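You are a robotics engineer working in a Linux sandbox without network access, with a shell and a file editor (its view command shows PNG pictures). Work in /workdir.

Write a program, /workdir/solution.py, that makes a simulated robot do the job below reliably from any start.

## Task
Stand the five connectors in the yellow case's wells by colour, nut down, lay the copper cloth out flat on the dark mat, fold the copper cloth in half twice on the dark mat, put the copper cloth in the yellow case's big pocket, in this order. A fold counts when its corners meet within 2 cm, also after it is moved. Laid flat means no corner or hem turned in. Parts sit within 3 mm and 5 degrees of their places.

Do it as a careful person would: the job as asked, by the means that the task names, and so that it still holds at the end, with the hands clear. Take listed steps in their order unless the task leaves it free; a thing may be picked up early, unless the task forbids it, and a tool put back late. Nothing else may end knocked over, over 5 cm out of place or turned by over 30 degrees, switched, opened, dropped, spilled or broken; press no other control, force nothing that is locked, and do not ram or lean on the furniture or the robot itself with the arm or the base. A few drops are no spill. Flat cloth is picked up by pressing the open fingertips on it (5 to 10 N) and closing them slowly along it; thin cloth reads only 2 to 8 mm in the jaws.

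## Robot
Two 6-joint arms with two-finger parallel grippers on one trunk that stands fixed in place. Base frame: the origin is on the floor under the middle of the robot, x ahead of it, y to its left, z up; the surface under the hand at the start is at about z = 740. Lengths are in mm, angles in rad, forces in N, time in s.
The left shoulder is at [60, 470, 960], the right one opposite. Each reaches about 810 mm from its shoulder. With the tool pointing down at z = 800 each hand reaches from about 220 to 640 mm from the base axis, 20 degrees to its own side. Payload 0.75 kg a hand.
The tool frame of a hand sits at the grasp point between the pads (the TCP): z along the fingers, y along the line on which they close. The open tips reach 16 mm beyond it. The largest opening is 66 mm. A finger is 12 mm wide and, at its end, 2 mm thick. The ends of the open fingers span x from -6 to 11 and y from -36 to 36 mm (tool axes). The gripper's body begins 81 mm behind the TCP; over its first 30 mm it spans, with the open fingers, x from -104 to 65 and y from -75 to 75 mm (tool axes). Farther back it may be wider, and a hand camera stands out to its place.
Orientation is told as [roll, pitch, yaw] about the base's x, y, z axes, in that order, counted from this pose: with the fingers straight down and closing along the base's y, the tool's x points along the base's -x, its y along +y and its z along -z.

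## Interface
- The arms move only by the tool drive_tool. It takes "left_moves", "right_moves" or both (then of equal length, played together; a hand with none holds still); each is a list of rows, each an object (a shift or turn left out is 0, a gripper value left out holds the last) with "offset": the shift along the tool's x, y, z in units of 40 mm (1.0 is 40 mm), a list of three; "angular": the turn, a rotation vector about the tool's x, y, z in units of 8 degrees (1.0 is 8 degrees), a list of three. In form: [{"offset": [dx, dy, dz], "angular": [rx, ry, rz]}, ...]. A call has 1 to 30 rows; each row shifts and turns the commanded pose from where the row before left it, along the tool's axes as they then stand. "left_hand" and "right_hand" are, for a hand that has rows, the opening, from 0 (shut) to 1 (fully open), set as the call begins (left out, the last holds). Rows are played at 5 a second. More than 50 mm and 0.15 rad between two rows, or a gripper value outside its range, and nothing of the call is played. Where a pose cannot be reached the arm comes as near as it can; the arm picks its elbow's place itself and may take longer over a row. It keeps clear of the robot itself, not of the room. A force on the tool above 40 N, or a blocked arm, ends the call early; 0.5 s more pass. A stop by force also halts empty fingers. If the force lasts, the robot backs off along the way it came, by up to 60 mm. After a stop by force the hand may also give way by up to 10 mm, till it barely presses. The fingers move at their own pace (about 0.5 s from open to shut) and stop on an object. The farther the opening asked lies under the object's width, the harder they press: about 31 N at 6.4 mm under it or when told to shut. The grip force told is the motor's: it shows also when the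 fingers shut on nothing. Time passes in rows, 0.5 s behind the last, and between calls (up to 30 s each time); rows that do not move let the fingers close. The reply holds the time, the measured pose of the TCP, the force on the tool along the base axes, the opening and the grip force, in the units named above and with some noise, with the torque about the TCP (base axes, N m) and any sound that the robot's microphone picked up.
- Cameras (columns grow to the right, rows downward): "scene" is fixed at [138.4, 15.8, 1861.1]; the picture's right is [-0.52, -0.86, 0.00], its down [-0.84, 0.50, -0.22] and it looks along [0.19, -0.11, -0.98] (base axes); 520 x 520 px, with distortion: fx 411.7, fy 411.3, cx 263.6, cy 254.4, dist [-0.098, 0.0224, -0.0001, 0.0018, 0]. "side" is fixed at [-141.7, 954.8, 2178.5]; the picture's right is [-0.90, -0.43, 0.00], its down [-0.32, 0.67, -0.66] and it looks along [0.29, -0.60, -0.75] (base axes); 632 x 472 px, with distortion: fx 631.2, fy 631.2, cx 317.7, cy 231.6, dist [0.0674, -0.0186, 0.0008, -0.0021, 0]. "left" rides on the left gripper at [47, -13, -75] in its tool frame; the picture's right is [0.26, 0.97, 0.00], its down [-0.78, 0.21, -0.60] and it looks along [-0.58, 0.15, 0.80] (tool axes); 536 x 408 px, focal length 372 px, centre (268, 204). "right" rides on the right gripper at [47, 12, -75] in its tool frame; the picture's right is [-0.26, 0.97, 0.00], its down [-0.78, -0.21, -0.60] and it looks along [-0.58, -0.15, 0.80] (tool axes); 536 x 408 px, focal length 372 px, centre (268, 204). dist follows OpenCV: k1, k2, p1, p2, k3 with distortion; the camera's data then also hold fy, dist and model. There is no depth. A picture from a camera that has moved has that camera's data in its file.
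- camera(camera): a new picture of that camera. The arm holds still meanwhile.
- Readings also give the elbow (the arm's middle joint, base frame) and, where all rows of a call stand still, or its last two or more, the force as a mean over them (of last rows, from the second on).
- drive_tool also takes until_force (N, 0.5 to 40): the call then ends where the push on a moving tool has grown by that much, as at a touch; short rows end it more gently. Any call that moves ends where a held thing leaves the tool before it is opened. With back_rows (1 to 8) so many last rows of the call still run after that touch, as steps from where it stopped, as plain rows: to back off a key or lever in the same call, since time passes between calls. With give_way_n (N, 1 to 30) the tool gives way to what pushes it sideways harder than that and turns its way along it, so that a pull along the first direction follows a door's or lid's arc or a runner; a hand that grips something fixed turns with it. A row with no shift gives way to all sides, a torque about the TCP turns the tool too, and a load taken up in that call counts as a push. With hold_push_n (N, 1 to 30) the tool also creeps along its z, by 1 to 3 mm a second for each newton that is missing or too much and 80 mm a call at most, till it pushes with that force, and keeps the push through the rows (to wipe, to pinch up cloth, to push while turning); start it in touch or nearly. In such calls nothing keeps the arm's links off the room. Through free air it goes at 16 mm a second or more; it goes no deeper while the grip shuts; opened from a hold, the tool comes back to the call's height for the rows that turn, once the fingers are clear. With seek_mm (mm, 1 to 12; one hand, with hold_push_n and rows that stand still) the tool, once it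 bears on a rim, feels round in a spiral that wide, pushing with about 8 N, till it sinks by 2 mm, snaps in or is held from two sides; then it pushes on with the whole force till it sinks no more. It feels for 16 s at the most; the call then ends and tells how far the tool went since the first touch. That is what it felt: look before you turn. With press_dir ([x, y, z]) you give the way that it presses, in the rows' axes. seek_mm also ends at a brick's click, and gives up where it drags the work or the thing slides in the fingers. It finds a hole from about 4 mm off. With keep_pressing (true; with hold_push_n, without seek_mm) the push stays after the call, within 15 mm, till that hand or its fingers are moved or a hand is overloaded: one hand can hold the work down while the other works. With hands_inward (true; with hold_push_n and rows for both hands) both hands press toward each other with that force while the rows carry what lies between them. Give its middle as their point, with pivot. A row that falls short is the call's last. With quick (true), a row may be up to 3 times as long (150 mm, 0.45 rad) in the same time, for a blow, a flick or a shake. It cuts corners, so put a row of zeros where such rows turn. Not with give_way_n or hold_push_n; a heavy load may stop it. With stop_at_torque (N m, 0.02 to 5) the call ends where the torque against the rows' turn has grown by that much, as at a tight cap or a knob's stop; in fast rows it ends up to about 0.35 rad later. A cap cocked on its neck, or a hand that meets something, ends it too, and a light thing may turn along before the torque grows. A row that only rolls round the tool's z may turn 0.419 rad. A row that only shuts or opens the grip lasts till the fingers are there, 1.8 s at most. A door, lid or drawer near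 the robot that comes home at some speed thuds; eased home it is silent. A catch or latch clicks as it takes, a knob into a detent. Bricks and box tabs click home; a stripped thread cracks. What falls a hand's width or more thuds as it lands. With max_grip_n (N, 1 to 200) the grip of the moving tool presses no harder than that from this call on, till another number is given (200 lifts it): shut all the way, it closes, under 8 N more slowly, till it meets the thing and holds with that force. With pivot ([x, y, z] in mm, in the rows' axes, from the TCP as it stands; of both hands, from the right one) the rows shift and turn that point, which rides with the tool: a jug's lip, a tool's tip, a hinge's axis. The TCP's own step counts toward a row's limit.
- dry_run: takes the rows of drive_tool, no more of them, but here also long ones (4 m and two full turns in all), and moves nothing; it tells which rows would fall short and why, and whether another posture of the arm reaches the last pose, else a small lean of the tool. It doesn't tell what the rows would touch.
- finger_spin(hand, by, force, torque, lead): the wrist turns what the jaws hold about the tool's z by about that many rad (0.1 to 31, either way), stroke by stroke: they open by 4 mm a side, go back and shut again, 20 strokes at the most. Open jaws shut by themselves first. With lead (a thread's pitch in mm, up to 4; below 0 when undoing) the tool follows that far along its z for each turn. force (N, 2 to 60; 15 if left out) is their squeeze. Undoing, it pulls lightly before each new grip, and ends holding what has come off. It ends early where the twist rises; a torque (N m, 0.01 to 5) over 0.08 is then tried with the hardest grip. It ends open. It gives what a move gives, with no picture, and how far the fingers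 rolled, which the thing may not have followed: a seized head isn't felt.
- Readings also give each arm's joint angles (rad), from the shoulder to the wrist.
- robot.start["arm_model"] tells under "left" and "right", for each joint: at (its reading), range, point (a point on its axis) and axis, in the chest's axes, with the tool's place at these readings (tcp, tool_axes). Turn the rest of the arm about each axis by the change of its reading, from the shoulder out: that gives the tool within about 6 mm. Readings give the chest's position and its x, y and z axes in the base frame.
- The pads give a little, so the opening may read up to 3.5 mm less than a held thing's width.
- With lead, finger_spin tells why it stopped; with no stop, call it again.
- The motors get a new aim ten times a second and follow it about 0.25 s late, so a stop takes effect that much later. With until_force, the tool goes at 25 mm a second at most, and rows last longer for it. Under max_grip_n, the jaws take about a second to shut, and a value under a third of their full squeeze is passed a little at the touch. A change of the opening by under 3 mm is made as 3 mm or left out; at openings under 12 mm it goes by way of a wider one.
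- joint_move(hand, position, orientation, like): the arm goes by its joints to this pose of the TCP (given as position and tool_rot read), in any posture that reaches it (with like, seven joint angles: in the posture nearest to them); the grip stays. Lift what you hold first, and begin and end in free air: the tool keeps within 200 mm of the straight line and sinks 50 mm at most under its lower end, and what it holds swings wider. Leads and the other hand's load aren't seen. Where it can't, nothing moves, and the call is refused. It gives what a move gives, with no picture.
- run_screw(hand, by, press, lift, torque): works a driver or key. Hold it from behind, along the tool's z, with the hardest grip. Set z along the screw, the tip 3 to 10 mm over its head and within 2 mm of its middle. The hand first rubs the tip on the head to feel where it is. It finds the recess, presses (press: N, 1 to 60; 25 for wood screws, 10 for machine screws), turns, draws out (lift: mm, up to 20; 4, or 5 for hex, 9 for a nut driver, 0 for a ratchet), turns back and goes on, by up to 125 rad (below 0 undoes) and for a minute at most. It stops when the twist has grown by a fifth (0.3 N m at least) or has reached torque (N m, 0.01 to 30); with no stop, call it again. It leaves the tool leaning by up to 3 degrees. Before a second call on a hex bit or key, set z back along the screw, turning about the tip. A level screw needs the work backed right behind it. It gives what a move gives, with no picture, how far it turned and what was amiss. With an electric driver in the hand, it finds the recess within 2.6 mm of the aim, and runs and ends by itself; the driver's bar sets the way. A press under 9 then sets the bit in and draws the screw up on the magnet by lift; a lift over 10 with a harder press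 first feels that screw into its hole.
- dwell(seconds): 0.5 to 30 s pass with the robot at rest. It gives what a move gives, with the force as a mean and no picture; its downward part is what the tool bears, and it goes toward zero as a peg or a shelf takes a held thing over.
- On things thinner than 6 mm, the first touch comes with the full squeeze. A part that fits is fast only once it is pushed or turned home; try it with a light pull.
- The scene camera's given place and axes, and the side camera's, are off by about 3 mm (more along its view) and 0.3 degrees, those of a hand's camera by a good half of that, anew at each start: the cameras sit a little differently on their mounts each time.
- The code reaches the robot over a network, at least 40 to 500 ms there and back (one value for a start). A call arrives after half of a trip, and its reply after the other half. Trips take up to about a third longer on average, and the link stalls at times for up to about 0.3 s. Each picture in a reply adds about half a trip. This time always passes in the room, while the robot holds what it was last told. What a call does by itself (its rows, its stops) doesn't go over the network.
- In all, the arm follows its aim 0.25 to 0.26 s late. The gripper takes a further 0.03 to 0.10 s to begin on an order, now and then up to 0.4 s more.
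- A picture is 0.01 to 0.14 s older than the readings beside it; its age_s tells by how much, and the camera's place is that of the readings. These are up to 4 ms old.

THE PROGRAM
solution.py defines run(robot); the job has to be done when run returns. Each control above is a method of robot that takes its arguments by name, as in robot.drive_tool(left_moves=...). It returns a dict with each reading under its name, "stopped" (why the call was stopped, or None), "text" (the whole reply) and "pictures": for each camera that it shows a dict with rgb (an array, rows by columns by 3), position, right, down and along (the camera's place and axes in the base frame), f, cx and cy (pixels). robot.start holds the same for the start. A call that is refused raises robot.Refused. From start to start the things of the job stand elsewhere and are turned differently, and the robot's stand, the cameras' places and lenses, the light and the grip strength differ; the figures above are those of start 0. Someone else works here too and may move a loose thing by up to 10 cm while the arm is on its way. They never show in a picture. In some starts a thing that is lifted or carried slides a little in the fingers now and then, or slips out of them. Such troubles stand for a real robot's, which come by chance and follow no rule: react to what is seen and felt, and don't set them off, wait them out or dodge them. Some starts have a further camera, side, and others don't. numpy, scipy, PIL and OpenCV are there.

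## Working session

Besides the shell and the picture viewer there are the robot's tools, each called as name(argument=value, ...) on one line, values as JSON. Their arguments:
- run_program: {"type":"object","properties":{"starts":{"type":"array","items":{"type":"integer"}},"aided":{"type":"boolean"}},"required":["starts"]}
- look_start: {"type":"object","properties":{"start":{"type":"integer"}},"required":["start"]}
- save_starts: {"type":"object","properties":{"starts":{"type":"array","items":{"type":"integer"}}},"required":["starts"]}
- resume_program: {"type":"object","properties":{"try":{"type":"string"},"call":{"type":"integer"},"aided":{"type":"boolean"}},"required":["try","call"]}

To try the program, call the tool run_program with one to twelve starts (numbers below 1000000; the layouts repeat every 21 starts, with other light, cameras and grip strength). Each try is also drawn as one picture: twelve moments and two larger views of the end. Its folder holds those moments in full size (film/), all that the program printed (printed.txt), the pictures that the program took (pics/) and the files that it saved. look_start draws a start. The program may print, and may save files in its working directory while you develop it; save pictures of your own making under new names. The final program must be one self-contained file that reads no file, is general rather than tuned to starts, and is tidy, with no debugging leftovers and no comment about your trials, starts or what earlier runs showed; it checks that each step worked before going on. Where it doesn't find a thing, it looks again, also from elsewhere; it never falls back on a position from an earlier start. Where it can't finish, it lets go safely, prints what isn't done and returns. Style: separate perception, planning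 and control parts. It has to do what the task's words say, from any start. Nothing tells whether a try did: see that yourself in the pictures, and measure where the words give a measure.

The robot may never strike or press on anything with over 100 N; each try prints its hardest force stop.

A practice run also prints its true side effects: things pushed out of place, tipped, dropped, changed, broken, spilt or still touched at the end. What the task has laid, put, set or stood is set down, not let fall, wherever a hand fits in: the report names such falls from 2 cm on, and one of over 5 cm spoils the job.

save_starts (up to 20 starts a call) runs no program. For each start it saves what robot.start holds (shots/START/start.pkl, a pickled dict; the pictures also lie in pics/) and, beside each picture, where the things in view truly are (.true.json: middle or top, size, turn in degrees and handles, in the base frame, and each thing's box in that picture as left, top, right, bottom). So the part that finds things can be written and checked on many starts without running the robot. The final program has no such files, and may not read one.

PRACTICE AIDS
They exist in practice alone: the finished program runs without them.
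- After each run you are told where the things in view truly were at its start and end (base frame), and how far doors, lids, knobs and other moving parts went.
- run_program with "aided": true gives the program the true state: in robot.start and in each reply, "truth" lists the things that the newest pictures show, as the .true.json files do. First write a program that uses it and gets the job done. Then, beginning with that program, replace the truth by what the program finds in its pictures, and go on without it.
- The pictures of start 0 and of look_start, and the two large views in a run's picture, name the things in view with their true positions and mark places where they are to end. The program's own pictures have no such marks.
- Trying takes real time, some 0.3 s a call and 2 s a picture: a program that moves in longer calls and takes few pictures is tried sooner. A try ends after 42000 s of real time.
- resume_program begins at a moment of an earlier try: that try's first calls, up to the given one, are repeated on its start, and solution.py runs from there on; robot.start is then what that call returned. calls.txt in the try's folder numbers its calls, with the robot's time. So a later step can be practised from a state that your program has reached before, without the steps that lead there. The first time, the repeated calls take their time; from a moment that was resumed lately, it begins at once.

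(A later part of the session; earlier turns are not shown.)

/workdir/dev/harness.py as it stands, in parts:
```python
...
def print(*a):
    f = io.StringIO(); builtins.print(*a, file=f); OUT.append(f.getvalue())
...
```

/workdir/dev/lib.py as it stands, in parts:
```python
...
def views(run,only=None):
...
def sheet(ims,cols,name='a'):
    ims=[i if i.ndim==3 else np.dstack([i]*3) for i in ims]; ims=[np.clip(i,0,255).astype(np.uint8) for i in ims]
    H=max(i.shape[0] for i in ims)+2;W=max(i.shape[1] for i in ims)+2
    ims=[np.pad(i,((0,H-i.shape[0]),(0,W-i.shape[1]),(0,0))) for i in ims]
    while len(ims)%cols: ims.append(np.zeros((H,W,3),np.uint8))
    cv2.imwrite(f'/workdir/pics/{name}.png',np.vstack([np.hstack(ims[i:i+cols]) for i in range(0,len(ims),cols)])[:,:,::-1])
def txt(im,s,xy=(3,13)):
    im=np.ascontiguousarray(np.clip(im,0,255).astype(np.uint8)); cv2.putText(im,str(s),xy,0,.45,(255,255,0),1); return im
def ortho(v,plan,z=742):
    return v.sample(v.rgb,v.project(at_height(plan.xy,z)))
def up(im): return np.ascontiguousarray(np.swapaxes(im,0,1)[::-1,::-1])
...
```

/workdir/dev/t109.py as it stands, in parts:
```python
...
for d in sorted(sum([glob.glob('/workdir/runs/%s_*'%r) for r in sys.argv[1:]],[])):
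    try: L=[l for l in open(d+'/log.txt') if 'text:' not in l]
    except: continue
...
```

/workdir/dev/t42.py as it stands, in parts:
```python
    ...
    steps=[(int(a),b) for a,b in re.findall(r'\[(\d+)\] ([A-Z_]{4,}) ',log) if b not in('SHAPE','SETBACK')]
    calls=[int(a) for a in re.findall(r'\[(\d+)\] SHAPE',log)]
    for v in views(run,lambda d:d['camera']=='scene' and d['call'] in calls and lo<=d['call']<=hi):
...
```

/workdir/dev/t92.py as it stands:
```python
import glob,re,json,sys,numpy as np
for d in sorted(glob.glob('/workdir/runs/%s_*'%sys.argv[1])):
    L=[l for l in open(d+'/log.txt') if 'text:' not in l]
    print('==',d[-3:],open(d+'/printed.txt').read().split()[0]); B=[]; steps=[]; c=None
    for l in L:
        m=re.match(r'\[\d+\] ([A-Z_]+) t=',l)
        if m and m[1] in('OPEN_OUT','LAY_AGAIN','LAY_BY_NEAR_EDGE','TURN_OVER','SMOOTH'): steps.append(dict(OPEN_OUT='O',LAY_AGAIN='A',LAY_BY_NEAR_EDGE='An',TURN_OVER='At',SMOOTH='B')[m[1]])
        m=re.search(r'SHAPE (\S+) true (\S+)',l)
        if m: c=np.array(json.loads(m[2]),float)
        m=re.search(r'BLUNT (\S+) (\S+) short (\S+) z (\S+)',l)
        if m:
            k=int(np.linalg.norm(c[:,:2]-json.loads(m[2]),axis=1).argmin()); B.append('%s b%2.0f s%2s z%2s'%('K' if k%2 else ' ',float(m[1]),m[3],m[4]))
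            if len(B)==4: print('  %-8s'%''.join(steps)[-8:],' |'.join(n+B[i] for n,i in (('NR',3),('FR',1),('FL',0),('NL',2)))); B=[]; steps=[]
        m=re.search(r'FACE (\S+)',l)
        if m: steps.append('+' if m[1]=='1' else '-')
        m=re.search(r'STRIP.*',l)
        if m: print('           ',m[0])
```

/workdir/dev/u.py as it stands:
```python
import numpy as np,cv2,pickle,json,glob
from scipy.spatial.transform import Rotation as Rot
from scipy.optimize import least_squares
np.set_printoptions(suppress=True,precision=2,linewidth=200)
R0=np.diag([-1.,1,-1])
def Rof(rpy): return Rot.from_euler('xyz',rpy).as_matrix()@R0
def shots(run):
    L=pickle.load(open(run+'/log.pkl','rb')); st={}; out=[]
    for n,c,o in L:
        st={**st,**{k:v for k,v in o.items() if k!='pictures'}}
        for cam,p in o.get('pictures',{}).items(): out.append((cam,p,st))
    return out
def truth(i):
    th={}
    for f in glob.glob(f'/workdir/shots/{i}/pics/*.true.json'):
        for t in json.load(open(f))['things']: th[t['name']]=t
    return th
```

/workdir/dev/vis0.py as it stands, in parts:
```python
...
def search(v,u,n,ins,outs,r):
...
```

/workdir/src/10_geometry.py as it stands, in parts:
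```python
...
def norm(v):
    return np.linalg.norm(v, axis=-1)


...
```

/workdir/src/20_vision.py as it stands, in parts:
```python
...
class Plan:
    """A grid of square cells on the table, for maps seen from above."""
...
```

View /workdir/pics/a.png

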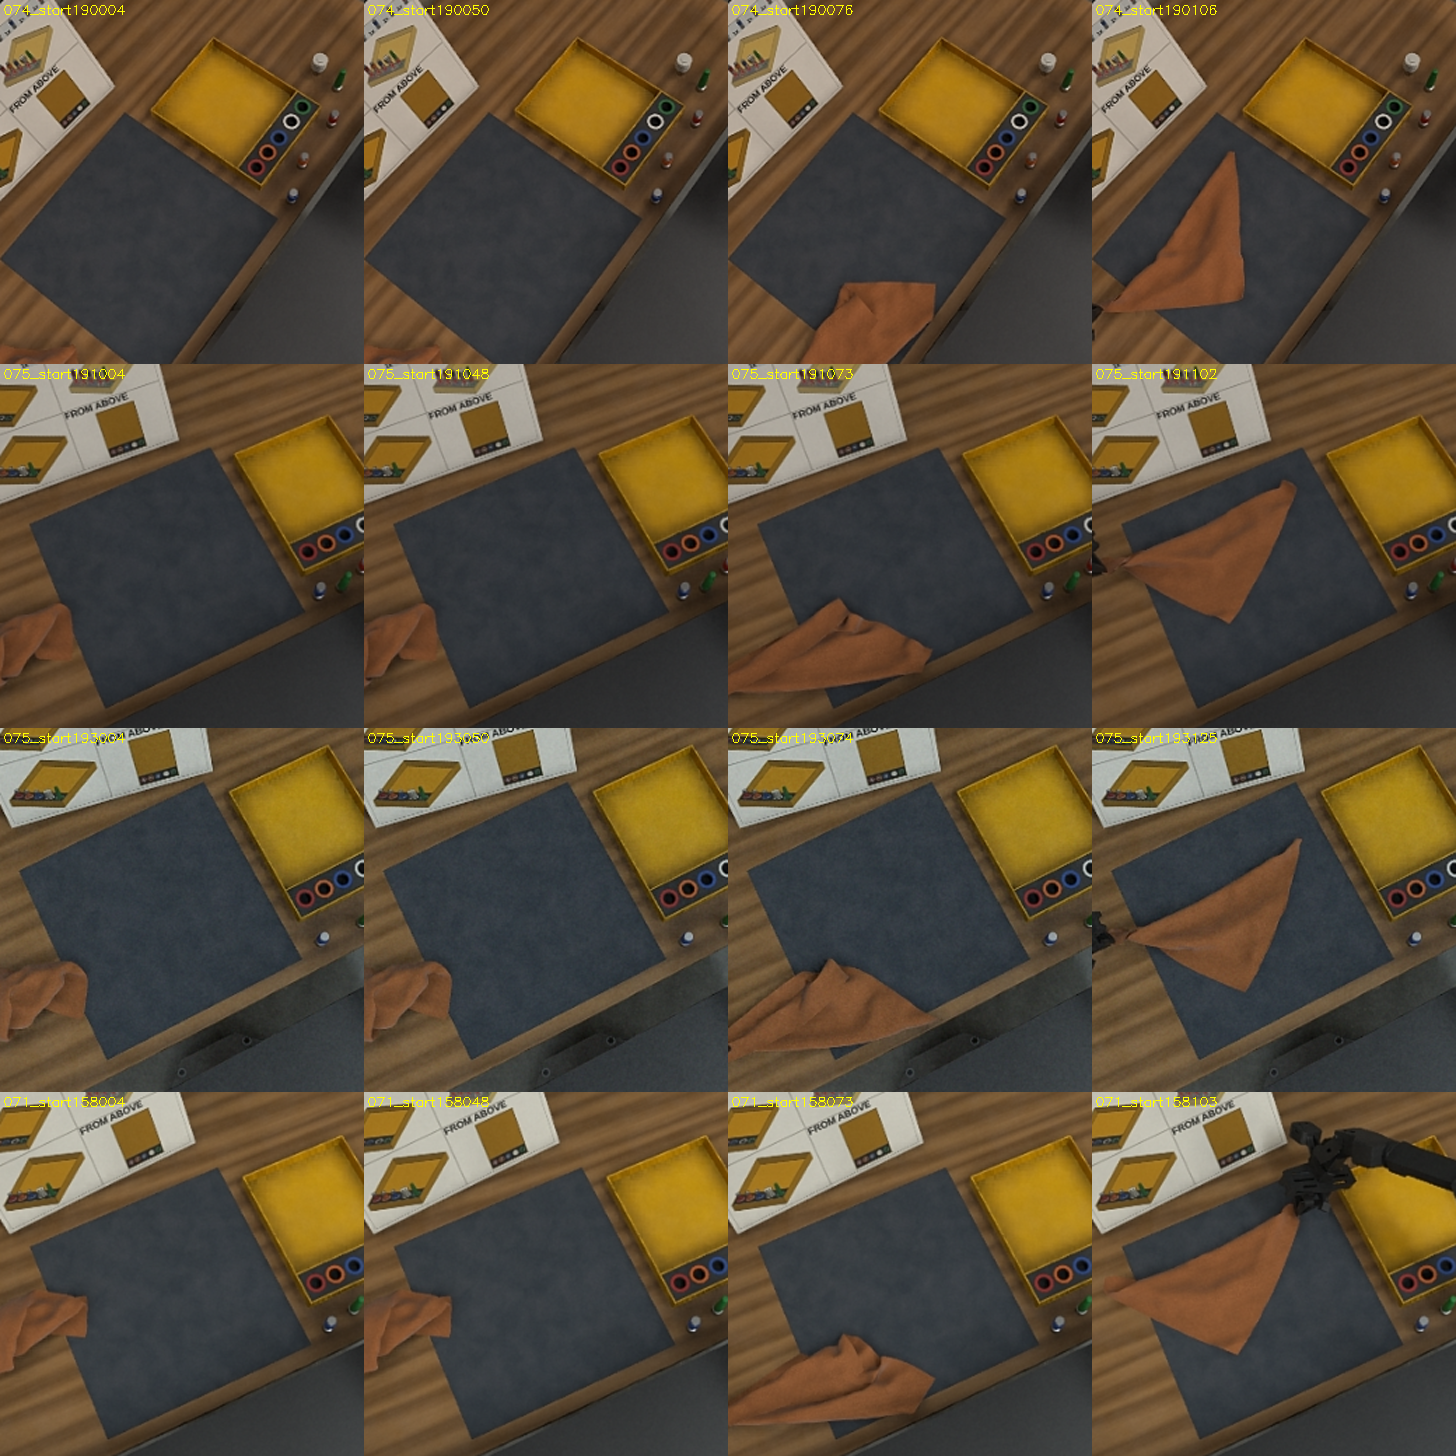

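```bash
cd /workdir; cat dev/lib.py | head -40; cat > dev/t110.py <<'E'
# t110.py out RUNDIR:CALL ... top-down crops of the scene pictures
import sys,pickle,glob,cv2,numpy as np
sys.path.insert(0,'/workdir/dev')
from lib import *
E
```

```text
import glob,json,pickle,time,sys,os
exec(''.join(open(f).read() for f in sorted(glob.glob('/workdir/src/*.py'))))
from u import truth
np.set_printoptions(suppress=True,precision=2,linewidth=200)
def views(run,only=None):
    run='/workdir/runs/'+run; V=pickle.load(open(run+'/log.pkl','rb'))['views']
    fs=[f for f in sorted(glob.glob(run+'/pics/*.png'),key=lambda f:int(os.path.basename(f).split('_')[0])) if not os.path.basename(f).startswith('000')][-len(V):]
    out=[]
    for f,d in zip(fs,V):
        assert d['camera'] in f,(f,d['camera'])
        if only and not only(d): continue
        p=json.load(open(f[:-4]+'.json')); p['rgb']=cv2.imread(f)[:,:,::-1]; v=View(p,d['tone']); v.frame=d['frame']; v.tool=d['tool']; v.joints=d['joints']; v.gap=d['gap']; v.info=d; v.file=f; v.call=d['call']; v.camera=d['camera']; out.append(v)
    return out
def state(run,call):
    return pickle.loads(pickle.load(open('/workdir/runs/'+run+'/log.pkl','rb'))['check'][call])
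def sheet(ims,cols,name='a'):
    ims=[i if i.ndim==3 else np.dstack([i]*3) for i in ims]; ims=[np.clip(i,0,255).astype(np.uint8) for i in ims]
    H=max(i.shape[0] for i in ims)+2;W=max(i.shape[1] for i in ims)+2
    ims=[np.pad(i,((0,H-i.shape[0]),(0,W-i.shape[1]),(0,0))) for i in ims]
    while len(ims)%cols: ims.append(np.zeros((H,W,3),np.uint8))
    cv2.imwrite(f'/workdir/pics/{name}.png',np.vstack([np.hstack(ims[i:i+cols]) for i in range(0,len(ims),cols)])[:,:,::-1])
def txt(im,s,xy=(3,13)):
    im=np.ascontiguousarray(np.clip(im,0,255).astype(np.uint8)); cv2.putText(im,str(s),xy,0,.45,(255,255,0),1); return im
def ortho(v,plan,z=742):
    return v.sample(v.rgb,v.project(at_height(plan.xy,z)))
def up(im): return np.ascontiguousarray(np.swapaxes(im,0,1)[::-1,::-1])
PAL=np.array([(70,80,100),(150,110,60),(230,200,0),(255,0,0),(255,130,0),(0,60,255),(0,200,0),(255,160,170),(255,255,255),(0,0,0),(90,0,90)],np.uint8)
def crop(im,px,r,s=1):
    o=cv2.getRectSubPix(np.clip(im,0,255).astype(np.uint8),(2*r,2*r),tuple(float(a) for a in px)); return cv2.resize(o,None,fx=s,fy=s,interpolation=cv2.INTER_NEAREST)
def overlay(v,o,r=75,s=3,centre=None):
    px=v.project(o.points); c=np.rint(px.mean(0) if centre is None else centre); im=crop(v.rgb*1.4,c-.5,r,s); ok=o.agreeing(v)
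    for p,k in zip(px,ok): cv2.circle(im,tuple(np.rint((p-c+r+.5)*s-.5).astype(int)),1,(0,255,255) if k else (255,0,255),-1)
    return im
def landmarks(run,call):
    L=pickle.load(open('/workdir/runs/'+run+'/log.pkl','rb'))['check']
    k=max([c for c in L if c<=call] or [min(L)]); s=pickle.loads(L[k]); return s
```

```bash
cd /workdir/dev; cat > t110.py <<'E'
# t110.py cols cell RUNDIR... : top-down views of every scene picture that was read as a shape
from lib import *
import re
cols,cell=int(sys.argv[1]),float(sys.argv[2]); ims=[]
for a in sys.argv[3:]:
    run,_,rng=a.partition(':'); lo,hi=map(int,rng.split('-')) if rng else (0,10**6)
    run=os.path.basename(glob.glob('/workdir/runs/'+run.replace('_','_start'))[0])
    calls={int(m[1]) for m in re.finditer(r'\[(\d+)\] SHAPE',open('/workdir/runs/'+run+'/log.txt').read())}
    for v in views(run,lambda d:d['camera']=='scene' and d['call'] in calls and lo<=d['call']<=hi):
        ims.append(txt(up(ortho(v,Plan((210,-290),(690,290),cell)))*1.3,run[-3:]+' '+str(v.call)))
sheet(ims,cols)
E
python3 t110.py 4 1.6 074_190:80-999 075_191:80-999 075_193:100-999 074_188:100-999 075_192:120-999
```

```text
(no output)
```

View /workdir/pics/a.png

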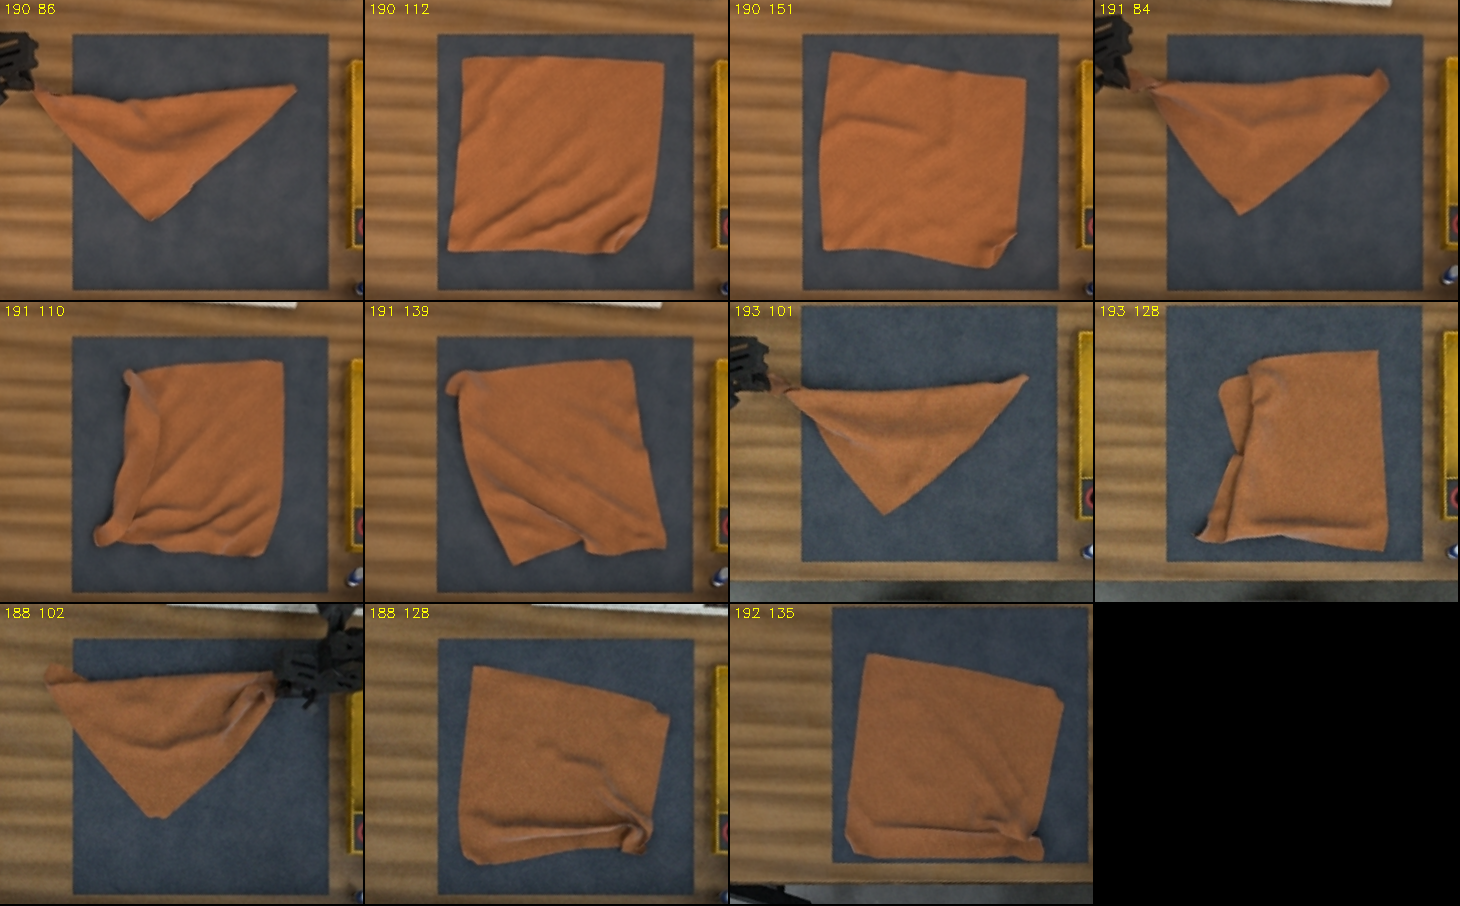

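```bash
cd /workdir/dev; cat > t111.py <<'E'
import glob,re,json,sys,numpy as np
rows=[]
I=lambda a:'('+','.join('%3d'%x for x in np.rint(a))+')'
for d in sorted(sum([glob.glob('/workdir/runs/%s_*'%r) for r in sys.argv[1:]],[])):
    try: L=[l for l in open(d+'/log.txt') if 'text:' not in l]
    except: continue
    step=None; o=None; seq=[]; lays=''; c=None
    for l in L:
        m=re.match(r'\[\d+\] ([A-Z_]+) t=',l)
        if m:
            step=m[1]
            if step=='OPEN_OUT': lays='O'
            lays+=dict(LAY_AGAIN='A',TURN_OVER='T',LAY_BY_NEAR_EDGE='N',SMOOTH='b').get(step,'')
            if step=='HALVE':
                o=[int(np.argmax((c[:,:2]-c.mean(0)[:2])@w)) for w in ((-1,-1),(1,-1),(1,1),(-1,1))]
                seq=['KNL' if o[3]%2 else 'KNR',d.split('/')[-1].replace('start',''),'%-7s'%lays]; rows.append(seq)
        m=re.search(r'SHAPE (\S+) true (\S+)',l)
        if m:
            c=np.array(json.loads(m[2]),float)
            if step=='HALVE': q=c[o]; seq.append('F1 %2.0f %2.0f'%(np.linalg.norm(q[3]-q[2]),np.linalg.norm(q[0]-q[1])))
            if step=='QUARTER' and seq: q=c[o]; seq.append('dx %3.0f dy %3.0f'%tuple((q[0]+q[1]-q[2]-q[3])[:2]/2))
        m=re.search(r'MEET (\d+)',l)
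        if m and step in('QUARTER','SQUARE_UP','DRAW_TOP','STOW'): seq.append(dict(QUARTER='F2',SQUARE_UP='FQ',DRAW_TOP='Dt',STOW='W')[step]+' '+m[1])
        m=re.search(r'STACK (\S+)',l)
        if m: seq.append('(e%.0f)'%float(m[1]))
for r in sorted(rows,key=lambda r:(r[0],len(r[2].replace('b','').strip())>1)): print(*r)
E
python3 t111.py 060 061 062 064 070 071
```

```text
KNL 060_84 O       F1 11 10 dx -28 dy -12 F2 35 FQ 39 FQ 38
KNL 060_85 O       F1 16 10 dx  -5 dy  -8 F2 23 FQ 21 W 22
KNL 060_86 Ob      F1  4  4 dx   0 dy  -4 F2 22 FQ 17 W 18
KNL 060_90 O       F1  9  6 dx  -4 dy -10 F2 21 FQ 18 W 19
KNL 060_92 O       F1 14  9 dx  -8 dy  -4 F2 22 FQ 21 W 24
KNL 060_93 O       F1 11  6 dx -28 dy  -9 F2 36 FQ 35 FQ 35
KNL 060_94 Ob      F1  6  8 dx -14 dy  -8 F2 25 FQ 22 W 23
KNL 060_95 O       F1 19 12 dx   4 dy  -6 F2 45 FQ 63 W 65
KNL 061_100 O       F1 11 13 dx -12 dy   1 F2 18
KNL 061_101 O       F1 14  5 dx  -7 dy  -8 F2 18
KNL 061_105 O       F1 14  5 dx -16 dy  -3 F2 25
KNL 061_107 O       F1  7  5 dx  14 dy  -6 F2 18
KNL 061_96 O       F1  7 10 dx -26 dy -14 F2 37
KNL 061_97 O       F1  7  6 dx -13 dy  -6 F2 18
KNL 061_99 O       F1 12  6 dx  -8 dy -14 F2 20
KNL 062_110 O       F1  5  6 dx  -6 dy  -5 F2 13 FQ 12 (e15) Dt 9 (e4) W 6 (e4)
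KNL 062_116 O       F1 16 16 dx  -8 dy   0 F2 19 FQ 19 (e23) Dt 18 (e10) W 20 (e10)
KNL 064_130 Ob      F1  7  7 dx -26 dy -14 F2 46 FQ 37 (e36) Dt 18 (e16) Dt 18 (e18)
KNL 070_146 O       F1 12  6 dx  15 dy  -6 F2 23 FQ 19 (e11) W 19 W 20 (e10)
KNL 070_148 O       F1 15  7 dx  -2 dy -31 F2 44
KNL 070_150 O       F1  9  7 dx -22 dy -45 F2 53 FQ 49 (e43) Dt 48 (e40) Dt 48 (e39) Dt 49 (e39)
KNL 070_153 O       F1 10  6 dx -22 dy -32 F2 58 FQ 48 (e27) Dt 43 (e8) W 26 W 28 (e29)
KNL 071_156 O       F1 10  9 dx  13 dy   4 F2 26 FQ 32 (e24) Dt 32 (e22) Dt 36 (e20) Dt 48 (e21)
KNL 071_159 O       F1 20 11
KNL 071_159 O       F1 14  9 dx  -8 dy  -9 F2 22
KNL 071_160 O       F1 14 26
KNL 071_162 O       F1 34 38
KNL 071_164 O       F1 12  7 dx  14 dy   6 F2 23 FQ 27 (e23) Dt 20 (e16) Dt 22 (e10)
KNL 071_165 O       F1 12  4 dx  -3 dy  -5 F2 24 FQ 23 (e24) Dt 26 (e21) Dt 43
KNL 060_89 OAA     F1  7  7 dx -12 dy -10 F2 17 FQ 20 W 22
KNL 061_102 ObAAb   F1 17 22 dx  40 dy  -8 F2 47
KNL 061_103 OAA     F1 19 37 dx  24 dy   1 F2 30
KNL 061_98 OAA     F1  8  6 dx   4 dy -10 F2 19
KNL 062_109 OAAb    F1 11 28 dx  -6 dy -18 F2 27 FQ 32 (e30) Dt 24 (e24) Dt 29 (e42)
KNL 062_112 ObA     F1  3  6 dx -18 dy -13 F2 28 FQ 26 (e26)
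KNL 064_125 OAbAb   F1 21 12
KNL 070_147 OAb     F1  5 13 dx -11 dy -20 F2 25 FQ 20 (e18) Dt 19 (e4) W 19 (e20)
KNL 071_167 OAbA    F1  2 10 dx  18 dy   6 F2 22 FQ 28 (e28) Dt 27 (e19)
KNR 061_106 Ob      F1 24 12 dx -18 dy  -0 F2 24
KNR 071_162 O       F1 12  5 dx  -1 dy  -1 F2 12
KNR 060_87 OA      F1  4  5 dx -10 dy -11 F2 26 FQ 18 W 14
KNR 061_104 OA      F1  5 17 dx  -2 dy -20 F2 34
KNR 062_108 OAb     F1 13 13 dx   9 dy -45 F2 144
KNR 062_111 ObA     F1  5  2 dx  -0 dy  -8 F2 15 FQ 29 (e29) Dt 41 (e20) Dt 58 (e17)
KNR 062_113 OA      F1 22 26 dx  -0 dy  -7 F2 33 FQ 25 (e17) Dt 35 (e11) Dt 45 (e24)
KNR 062_114 ObA     F1 25  3 dx  -4 dy   0 F2 23 FQ 37 (e38) Dt 27 (e29) Dt 39 (e23)
KNR 062_115 ObAb    F1 12 14 dx  -9 dy  -4 F2 24 FQ 18 (e15)
KNR 062_118 OA      F1  4 16 dx  -7 dy  -4 F2 17 FQ 14 (e7) W 9 (e4)
KNR 062_119 ObAb    F1 18 18 dx   0 dy  -4 F2 21 FQ 21 (e23) Dt 33 (e8)
KNR 064_120 OAbAAb  F1  9 11 dx  -8 dy  -6 F2 15
KNR 064_128 OAb     F1  6  2 dx   2 dy  -6 F2 12 FQ 8 (e6) W 9 (e6)
KNR 070_145 OA      F1  4 19 dx   0 dy  -6 F2 17 FQ 24 (e25) Dt 19 (e19)
KNR 070_148 OA      F1  5  6 dx  22 dy  19 F2 52 FQ 56 (e58)
KNR 070_151 OAbAb   F1  8 21
KNR 070_152 OAb     F1 22 12
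KNR 070_154 OAAAb   F1 19 10 dx -24 dy  -9 F2 32 FQ 31 (e19) Dt 23 (e28)
KNR 070_155 ObTb    F1 21 11
KNR 071_158 ObTb    F1  6 12 dx  -4 dy -18 F2 32 FQ 22 (e7) W 15 (e10)
KNR 071_166 ObT     F1 23  7
```

```bash
cd /workdir/dev; python3 t92.py 070; python3 t92.py 071
```

```text
== 144 V0
  OAAAA    NR  b 4 s11 z15 |FRK b 9 s11 z 0 |FL  b 3 s 3 z 0 |NLK b 2 s 2 z 0
  B        NR  b 3 s 8 z12 |FRK b 9 s13 z 0 |FL  b 3 s 1 z 0 |NLK b 2 s 5 z 0
  At       NRK b11 s19 z 9 |FR  b 3 s 7 z 1 |FLK b 0 s 4 z 7 |NL  b 4 s 5 z13
== 145 V0
  OA       NRK b 8 s21 z11 |FR  b 2 s 5 z 4 |FLK b 2 s-2 z 0 |NL  b 1 s-4 z 0
            STRIP 17.8 L [-3,2,1] R [6,14,11]
== 146 V1
  O        NR  b 2 s 4 z 2 |FRK b 0 s 9 z10 |FL  b 2 s 6 z 4 |NLK b 2 s 5 z 8
            STRIP 8.8 L [-4,-8,8] R [-6,-2,1]
== 147 V1
  OA       NR  b 1 s 7 z 4 |FRK b11 s32 z13 |FL  b 1 s-1 z 0 |NLK b 0 s 4 z 6
  B        NR  b 1 s 5 z 4 |FRK b 1 s 8 z16 |FL  b 2 s-0 z 0 |NLK b 0 s 9 z 5
            STRIP 12.3 L [-1,3,4] R [-9,6,7]
== 148 V1
  O        NR  b 1 s 2 z 9 |FRK b 2 s 7 z 0 |FL  b 0 s 6 z 5 |NLK b 3 s 6 z13
            STRIP 10.5 L [2,-8,12] R [-2,-6,3]
  OA       NRK b 0 s-2 z 0 |FR  b 0 s 8 z 6 |FLK b 4 s24 z19 |NL  b 3 s 0 z 0
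            STRIP 7.5 L [-3,4,1] R [-4,5,0]
== 149 V1
  O        NR  b 1 s 4 z11 |FRK b16 s31 z18 |FL  b 0 s 7 z 7 |NLK b11 s13 z 0
  B        NR  b 1 s 2 z 0 |FRK b 1 s 9 z18 |FL  b 0 s 7 z 7 |NLK b 9 s10 z 0
  An       NR  b 1 s 3 z 6 |FRK b 0 s14 z19 |FL  b 0 s 6 z 7 |NLK b11 s12 z 0
  B        NR  b 1 s 6 z 0 |FRK b 1 s18 z19 |FL  b 0 s 5 z 7 |NLK b12 s14 z 0
  An       NR  b 1 s 0 z 0 |FRK b 1 s17 z20 |FL  b 1 s 7 z 7 |NLK b11 s10 z 0
  B        NR  b 1 s 4 z 0 |FRK b 1 s19 z20 |FL  b 0 s 5 z 7 |NLK b12 s14 z 0
  An       NR  b 1 s 1 z 0 |FRK b 1 s17 z20 |FL  b 1 s 7 z 7 |NLK b10 s11 z 0
  B        NR  b 1 s 4 z 0 |FRK b 1 s19 z20 |FL  b 0 s 5 z 7 |NLK b13 s15 z 0
  An       NR  b 1 s 5 z 0 |FRK b 0 s17 z20 |FL  b 0 s 6 z 8 |NLK b 9 s13 z 0
  B        NR  b 1 s 5 z 0 |FRK b 1 s19 z20 |FL  b 0 s 5 z 8 |NLK b12 s12 z 0
  An       NR  b 1 s-1 z 0 |FRK b 1 s16 z20 |FL  b 0 s 6 z 8 |NLK b11 s14 z 0
== 150 V1
  O        NR  b 1 s-1 z 9 |FRK b 0 s 0 z 3 |FL  b 1 s 9 z 8 |NLK b 1 s 7 z 4
            STRIP 8.5 L [-5,-5,6] R [-6,-4,2]
== 151 V1
  OOA      NR  b 1 s-3 z 0 |FRK b13 s25 z 0 |FL  b 0 s10 z 9 |NLK b15 s20 z 0
  BA       NRK b 9 s30 z12 |FR  b 0 s 3 z 5 |FLK b11 s28 z15 |NL  b 2 s 4 z 0
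  B        NRK b 8 s13 z17 |FR  b 1 s 2 z 5 |FLK b 4 s20 z17 |NL  b 1 s 2 z 0
            STRIP 16.0 L [-1,-8,2] R [8,1,19]
== 152 V1
  OA       NRK b12 s25 z 8 |FR  b 1 s 9 z 1 |FLK b 2 s 0 z 0 |NL  b 2 s 2 z 0
  B        NRK b 3 s 9 z10 |FR  b 1 s 8 z 1 |FLK b 1 s 2 z 0 |NL  b 1 s 4 z 2
            STRIP 13.9 L [-21,-3,-4] R [1,-1,12]
  O        NR  b-0 s 1 z12 |FRK b 2 s18 z11 |FL  b 2 s 4 z 0 |NLK b10 s 8 z 0
  B        NR  b-0 s 5 z12 |FRK b 1 s20 z10 |FL  b 2 s 2 z 0 |NLK b12 s15 z 0
  An       NR  b 5 s 8 z14 |FRK b 2 s16 z11 |FL  b 1 s 3 z 0 |NLK b11 s10 z 0
  B        NR  b 3 s 9 z10 |FRK b 2 s19 z10 |FL  b 1 s 1 z 0 |NLK b12 s14 z 0
  An       NR  b 4 s 8 z11 |FRK b 4 s17 z11 |FL  b 1 s 3 z 0 |NLK b10 s10 z 0
== 153 V0
  O        NR  b 1 s-9 z 3 |FRK b 1 s 5 z 0 |FL  b 0 s 9 z 0 |NLK b 2 s 4 z 4
            STRIP 6.7 L [5,-6,6] R [-4,-4,1]
== 154 V1
  OAAA     NRK b10 s20 z10 |FR  b 1 s 3 z 0 |FLK b 9 s 2 z 0 |NL  b 1 s 4 z 0
  B        NRK b 2 s 9 z10 |FR  b 1 s 1 z 0 |FLK b 6 s 1 z 0 |NL  b 1 s 5 z 0
            STRIP 4.2 L [-16,9,-4] R [1,-1,10]
== 155 V1
  OO       NR  b-0 s-2 z 6 |FRK b13 s27 z 0 |FL  b 2 s 3 z 0 |NLK b10 s 6 z 0
  B        NR  b 0 s-3 z 0 |FRK b10 s17 z 0 |FL  b 2 s 6 z 0 |NLK b10 s10 z 0
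  At       NRK b12 s14 z10 |FR  b 0 s 6 z 0 |FLK b 4 s17 z10 |NL  b 0 s-4 z 9
  B        NRK b 2 s 1 z10 |FR  b 0 s 4 z 0 |FLK b 3 s18 z10 |NL  b 0 s-2 z 6
            STRIP 25.6 L [-14,11,12] R [2,1,11]
== 156 V0
  O+       NR  b 5 s23 z 0 |FRK b 1 s14 z11 |FL  b 2 s 4 z 1 |NLK b 1 s 5 z 9
            STRIP 5.7 L [-1,-3,10] R [-7,-5,0]
== 157 V1
  OOO+     NR  b 2 s 2 z 3 |FRK b 4 s15 z13 |FL  b 0 s 1 z14 |NLK b12 s11 z 0
  B        NR  b 2 s 2 z 1 |FRK b 4 s16 z13 |FL  b 0 s 0 z13 |NLK b13 s18 z 0
  At-      NRK b18 s28 z13 |FR  b 0 s 4 z 3 |FLK b 3 s 9 z 9 |NL  b 1 s 0 z 6
  B        NRK b12 s26 z 0 |FR  b 1 s 1 z 3 |FLK b 4 s10 z 9 |NL  b 2 s 3 z 0
== 158 V0
  O+       NR  b 1 s 1 z 7 |FRK b 1 s 3 z 0 |FL  b 0 s 3 z 5 |NLK b10 s15 z 0
  B        NR  b 2 s 6 z 0 |FRK b 1 s 9 z 0 |FL  b 1 s-1 z 6 |NLK b12 s26 z 0
  At-      NRK b11 s20 z11 |FR  b 0 s 4 z 0 |FLK b 2 s20 z20 |NL  b 1 s-2 z 2
  B        NRK b 3 s 8 z11 |FR  b 1 s 3 z 0 |FLK b 3 s21 z20 |NL  b 0 s-2 z 0
            STRIP 7.8 L [-5,-1,3] R [0,1,12]
== 159 V1
  O+       NR  b 0 s 3 z 0 |FRK b 1 s 4 z 0 |FL  b 1 s 4 z 4 |NLK b 4 s-1 z 1
  O+       NR  b 1 s 4 z 7 |FRK b 1 s 2 z 0 |FL  b 0 s 5 z 4 |NLK b 0 s 5 z10
            STRIP 11.2 L [-3,-8,11] R [-1,-7,6]
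== 160 V1
  O+       NR  b 2 s 5 z12 |FRK b 1 s20 z21 |FL  b 0 s 1 z 0 |NLK b 1 s 7 z11
            STRIP 8.7 L [-3,-5,13] R [-18,-18,5]
  O+       NR  b 1 s-3 z 7 |FRK b12 s31 z13 |FL  b 1 s 5 z 0 |NLK b 2 s10 z 9
  B        NR  b 0 s 1 z 3 |FRK b 8 s19 z20 |FL  b 0 s 3 z 0 |NLK b 2 s10 z 9
  At-A-    NR  b 1 s 5 z 0 |FRK b 0 s 3 z 9 |FL  b 0 s-0 z 1 |NLK b15 s23 z13
  B        NR  b 0 s 6 z 0 |FRK b 0 s 6 z 9 |FL  b 0 s-2 z 0 |NLK b 2 s 7 z 6
== 161 V0
  OO+A-    NRK b 7 s15 z14 |FR  b 1 s 4 z 0 |FLK b 9 s 7 z 0 |NL  b 0 s 3 z 7
  B        NRK b 7 s16 z14 |FR  b 1 s 4 z 1 |FLK b12 s17 z 0 |NL  b 0 s 4 z 7
  At-A-    NRK b11 s20 z11 |FR  b 0 s 4 z 0 |FLK b 8 s10 z 0 |NL  b 6 s 7 z15
  B        NRK b 2 s12 z10 |FR  b 1 s 2 z 0 |FLK b18 s23 z 0 |NL  b 4 s 6 z12
== 162 V1
  O+       NR  b 4 s-2 z 2 |FRK b 1 s 0 z 0 |FL  b 1 s 8 z 0 |NLK b 4 s 7 z 9
  O+       NRK b 0 s-2 z 6 |FR  b 3 s 2 z 0 |FLK b 3 s14 z 9 |NL  b 1 s 4 z 4
            STRIP 6.4 L [0,1,12] R [-1,2,5]
== 163 V1
  O+A+OO+  NR  b 4 s 7 z 0 |FRK b 0 s 2 z 0 |FL  b 0 s 5 z 8 |NLK b10 s11 z 0
  BA-      NRK b10 s18 z 9 |FR  b 1 s 7 z 4 |FLK b 3 s 9 z 9 |NL  b 3 s-0 z 0
  B        NRK b 2 s 7 z 8 |FR  b 1 s 4 z 4 |FLK b38 s11 z 9 |NL  b 2 s 1 z 0
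== 164 V1
  O+       NR  b 5 s 7 z 0 |FRK b 2 s 7 z 0 |FL  b 3 s 6 z 0 |NLK b 1 s 3 z 8
            STRIP 9.1 L [-2,-7,9] R [-3,-6,0]
  O+       NRK b13 s17 z 4 |FR  b 0 s 5 z 1 |FLK b 3 s19 z12 |NL  b 0 s 1 z 6
  B        NRK b13 s16 z 2 |FR  b 1 s 3 z 1 |FLK b 3 s20 z12 |NL  b 1 s 3 z 7
== 165 V1
  O+       NR  b 2 s 5 z 6 |FRK b 1 s 3 z 0 |FL  b 0 s 0 z 0 |NLK b 1 s 4 z11
            STRIP 9.3 L [-2,-7,10] R [-3,-2,2]
== 166 V0
  O+       NR  b 0 s 1 z 6 |FRK b 0 s11 z 9 |FL  b 0 s 2 z 1 |NLK b14 s11 z 0
  B        NR  b 1 s 1 z 3 |FRK b 0 s13 z 9 |FL  b 1 s 1 z 2 |NLK b14 s14 z 0
  At-      NRK b 4 s 7 z 1 |FR  b 0 s 5 z 4 |FLK b 3 s12 z13 |NL  b 3 s-1 z11
            STRIP 3.7 L [-18,13,6] R [-3,6,2]
== 167 V0
  O+A-     NRK b20 s39 z18 |FR  b 3 s 5 z 0 |FLK b 0 s21 z18 |NL  b 4 s 8 z13
  BA-      NR  b 2 s 5 z 9 |FRK b 1 s 4 z 0 |FL  b 5 s 9 z 0 |NLK b 4 s 8 z 0
            STRIP 20.8 L [-1,1,2] R [1,6,8]
```

```bash
cd /workdir/dev; cat > t112.py <<'E'
import glob,re,json,sys,numpy as np
I=lambda a:'('+','.join('%3d'%x for x in np.rint(a))+')'
def packets(runs):
    rows=[]
    for d in sorted(sum([glob.glob('/workdir/runs/%s_*'%r) for r in runs],[])):
        try: L=[l for l in open(d+'/log.txt') if 'text:' not in l]
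        except: continue
        step=None; c=None; o=None; r=None
        for l in L:
            m=re.match(r'\[\d+\] ([A-Z_]+) t=',l)
            if m:
                step=m[1]
                if step=='HALVE': o=[int(np.argmax((c[:,:2]-c.mean(0)[:2])@w)) for w in ((-1,-1),(1,-1),(1,1),(-1,1))]
            m=re.search(r'\[(\d+)\] SHAPE (\S+) true (\S+)',l)
            if m:
                c=np.array(json.loads(m[3]),float); r=None
                if step in('QUARTER','SQUARE_UP','DRAW_TOP','STOW') and o:
                    r=dict(run=d.split('/')[-1],call=int(m[1]),step=step,c=c[o],K='KNL' if o[3]%2 else 'KNR',true=np.linalg.norm(c[:,None]-c,axis=-1).max(),share=float(m[2].split('/')[0])); rows.append(r)
            m=re.search(r'frame (\S+) (\S+)',l)
            if m and r: r['F']=np.array(json.loads(m[1]),float); r['S']=np.array(json.loads(m[2]),float)
            m=re.search(r'\[(\d+)\] STACK (\S+) offset (\S+) top (\S+)',l)
            if m and r: r['e']=float(m[2]); r['off']=np.array(json.loads(m[3])); r['top']=np.array(json.loads(m[4])); r['ecall']=int(m[1])
    return rows
if __name__=='__main__':
    for r in sorted(packets(sys.argv[1:]),key=lambda r:r['true']):
        if r['true']>34 or 'S' not in r or r['step']=='QUARTER' and 'e' not in r: continue
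        q=r['c']-np.r_[r['F'][3],743]
        print(r['run'].replace('start',''),r['K'],r['step'][:4],'%2.0f'%r['true'],'e%3.0f'%r.get('e',-1),I(r.get('off',[0,0])),'sides',I(r['S']-165),' '.join(n+I(p) for n,p in zip('NR FR FL NL'.split(),q)))
E
python3 t112.py 062 064 070 071
```

```text
062_110 KNL STOW  6 e  4 (  2,  2) sides (-11, -8,-15,-10) NR( -2,  6,  2) FR( -3, 10,  4) FL( -3, 11,  5) NL( -3,  7,  7)
064_128 KNR SQUA  8 e  6 ( -5,  3) sides (  1,  0,  6,  3) NR( 10, -6,  0) FR(  8, -4,  1) FL(  4, -3,  1) NL(  8, -4,  8)
064_128 KNR STOW  9 e  6 (  2,  4) sides ( -9, -9, -2,-10) NR(  4,  1,  2) FR(  2,  4,  4) FL( -1,  3,  3) NL( -1, -1,  9)
062_110 KNL DRAW  9 e  4 (  3, -1) sides (  6,  4, -3,  6) NR(  8, -5,  0) FR(  4,  1,  2) FL(  4,  2,  4) NL(  3, -1,  5)
062_118 KNR STOW  9 e  4 ( -3,  3) sides (-15, -9, -8, -7) NR( -1,  3,  3) FR( -2,  6,  5) FL(  5,  6,  9) NL(  2,  3,  8)
062_110 KNL SQUA 12 e 15 (-10, -6) sides (  0,  3,  5,  6) NR(  5, -8,  0) FR(  8, -1,  1) FL( 13,  1,  2) NL( 13, -2,  5)
062_118 KNR SQUA 14 e  7 ( -3,  6) sides ( -4,  3,  6,  8) NR(  6,-14,  1) FR(  7, -5,  1) FL( 14, -4,  6) NL( 10,-10,  6)
071_158 KNR STOW 15 e 10 ( -8, -2) sides (-13, -9, -3, -6) NR( -5,  5,  2) FR( -2,  7,  3) FL(  9, 10,  4) NL(  4,  9, 11)
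064_130 KNL DRAW 18 e 16 (-14, -4) sides ( -1, -8, 16,  8) NR( 10, -4,  2) FR(  4, -4, 17) FL( 17, -1,  9) NL( 21,  0, 14)
064_130 KNL DRAW 18 e 18 (-12, -6) sides ( -4,-11, 18, 11) NR( 16, -7,  0) FR(  3, -4, 12) FL( 17,  0,  8) NL( 19,  1, 12)
062_116 KNL DRAW 18 e 10 ( -6,  7) sides (  3,  4, -1,  0) NR( 16, -2,  0) FR(  5, -5,  3) FL(  3,  0,  6) NL(  6,-10, 13)
062_115 KNR SQUA 18 e 15 (-13,  6) sides (  5,-17,  3,  6) NR( 11, -8,  0) FR( 11, -1,  4) FL( 14,-16,  3) NL( 20, -7, 16)
070_147 KNL DRAW 19 e  4 ( -3,  2) sides ( -2,  2,  5,  2) NR( 10,-17,  0) FR(  7,-16,  7) FL( 13,  1,  2) NL( 16, -2,  5)
070_147 KNL STOW 19 e 20 ( -6,-10) sides (-13, -6, -4, -4) NR(  1, -7,  2) FR( -1, -6, 11) FL(  8,  8,  5) NL( 13,  6,  7)
070_146 KNL STOW 19 e -1 (  0,  0) sides (-13, -7, -4, -9) NR(  5,  6,  2) FR(  2,  7,  7) FL( -8,  4,  6) NL( -4, -3, 16)
070_145 KNR DRAW 19 e 19 (  6,  8) sides ( -2, -2,  1, 15) NR(  3,-15,  0) FR( 12, -1,  0) FL(  8,  2,  5) NL(  2,-16,  3)
062_116 KNL SQUA 19 e 23 (-18, -1) sides (  1,  3,  8, -1) NR(  9, -4,  1) FR(  5, -8, 10) FL( 13,  0,  8) NL( 17,-13, 16)
070_146 KNL SQUA 19 e 11 ( -8,  7) sides ( -4,  5,  9,  0) NR( 16,  0,  0) FR( 11,  1,  5) FL(  1, -2,  3) NL(  5, -9, 13)
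062_116 KNL STOW 20 e 10 ( -7,  7) sides ( -9, -4,-12, -8) NR(  4,  5,  2) FR( -1,  6,  8) FL( -3,  7, 10) NL(  0, -7, 17)
070_146 KNL STOW 20 e 10 ( -5,  8) sides (-14,-10, -3,-19) NR(  6,  8,  3) FR(  3, 10,  8) FL( -8,  7,  8) NL( -4, -2, 17)
070_147 KNL SQUA 20 e 18 (-11, -3) sides ( -3,  2,  8,  2) NR(  9,-16,  0) FR(  8,-17, 11) FL( 14,  1,  4) NL( 20, -4,  8)
071_164 KNL DRAW 20 e 16 (  3, 15) sides ( -1,  5, 19, 12) NR( 23,-12,  0) FR( 23,-11,  2) FL(  8, -1,  0) NL(  4,-17,  5)
062_119 KNR SQUA 21 e 23 (  7, 21) sides ( -5,  4,  3, 25) NR(  5,-25,  0) FR(  9, -4,  0) FL( 11,-10, 12) NL(  1,-22,  7)
071_164 KNL DRAW 22 e 10 (  2,  9) sides (  0,  3, 19, 10) NR( 23,-15,  0) FR( 23,-14,  2) FL(  6, -2,  0) NL(  2,-12,  6)
071_158 KNR SQUA 22 e  7 ( -6,  1) sides ( -3, -3, 11,  6) NR( 20,-20,  0) FR(  8, -3,  1) FL( 20,  2,  2) NL( 13, -2,  9)
070_154 KNR DRAW 23 e 28 (  1,  5) sides (  0,  1,  7,  7) NR(  7,-20,  0) FR(  5,-11,  1) FL( 26,-11,  9) NL( 13, -8,  8)
071_165 KNL SQUA 23 e 24 (-23,  6) sides (  2, -3,  5,  1) NR(  8, -3,  0) FR( 11,  4,  1) FL(  3,  2,  1) NL( 23, -1, 12)
070_145 KNR SQUA 24 e 25 (  4, 16) sides ( -5, -3, -1, 14) NR(  2,-11,  0) FR( 11,  2,  0) FL(  7,  2,  6) NL(  3,-20,  4)
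062_109 KNL DRAW 24 e 24 (-10,  4) sides (  0,  2,  8, 13) NR(  2,-24,  3) FR( 17,-27,  2) FL( 12, -4,  8) NL( 14,-14, 18)
062_113 KNR SQUA 25 e 17 ( -4, 16) sides ( -4,  2,  1,  4) NR( 15,-22,  0) FR(  1, -2,  0) FL( 15,-15, 12) NL(  1,-11, 17)
071_165 KNL DRAW 26 e 21 (-20,  2) sides ( -1,  2, 17,  3) NR( 28, -3,  0) FR( 21,  2,  1) FL(  3,  3,  0) NL( 19,  2, 12)
062_112 KNL SQUA 26 e 26 (-12, -5) sides (-10,  0, 20,  2) NR(  1,-15,  0) FR(  8,-13, 10) FL( 21, -1,  2) NL( 24, -3,  4)
070_153 KNL STOW 26 e -1 (  0,  0) sides (-14,-10,  7, -6) NR( -7, -6,  2) FR( -2,  2,  3) FL( 16,  6,  6) NL(  9,  3, 11)
062_114 KNR DRAW 27 e 29 (  8, 26) sides (  4,-17,  6, 20) NR(  8,-23,  0) FR( 11, -7,  0) FL(  9, -8,  0) NL(  1,-26, 16)
071_167 KNL DRAW 27 e 19 (  5,  7) sides ( -3,  1, 23, 11) NR( 23, -8,  0) FR( 23, -3,  1) FL(  7, -4,  5) NL(  4,-22,  0)
071_164 KNL SQUA 27 e 23 ( -1, 22) sides ( -3,  6, 12,  5) NR( 16, -1,  1) FR( 15, -3,  2) FL(  3, -2,  2) NL(  2,-21, 13)
071_167 KNL SQUA 28 e 28 ( 10, 20) sides ( -5,  3, 19,  4) NR( 19,  0,  0) FR( 19, -1,  2) FL(  4, -5,  7) NL(  5,-24,  0)
070_153 KNL STOW 28 e 29 ( -5, -7) sides (-10,-18,  6, -8) NR( -7,-12,  3) FR( -2, -4,  5) FL( 15,  5,  8) NL(  9,  3, 13)
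062_109 KNL DRAW 29 e 42 (-15,-14) sides (  1,  4,  7, 11) NR(  8,-30,  1) FR( 17,-23,  1) FL( 11, -2,  8) NL( 13,-11, 17)
062_111 KNR SQUA 29 e 29 (  8, 28) sides ( -7,  0,  7, 16) NR(  9,-18,  0) FR( 12, -7,  0) FL( 11, -4,  0) NL(  2,-31,  6)
070_154 KNR SQUA 31 e 19 (-16,  2) sides ( -2, -2, 14,  8) NR(  5,-15,  0) FR(  7, -8,  4) FL( 34,-14, 10) NL( 22,-10,  9)
071_156 KNL SQUA 32 e 24 (-12, 20) sides (  1,  3,  5, 11) NR( 12,-10,  0) FR( 22, -2,  6) FL(  4, -3,  4) NL(  5,-27, 16)
071_156 KNL DRAW 32 e 22 ( -9, 20) sides (  3,  0, 15, 21) NR( 20,-22,  0) FR( 26, -1,  4) FL(  5, -2,  3) NL(  5,-23, 15)
062_109 KNL SQUA 32 e 30 (-21, 21) sides ( -5, -1, 16,  2) NR( -2, -8,  6) FR( 20,-17,  2) FL( 20, -2, 15) NL( 25,-18, 21)
062_119 KNR DRAW 33 e  8 (  4,  6) sides ( -2,  1,  0, 15) NR( -1,-34,  0) FR(  6, -6,  0) FL(  7, -3,  9) NL(  1,-11,  5)
```

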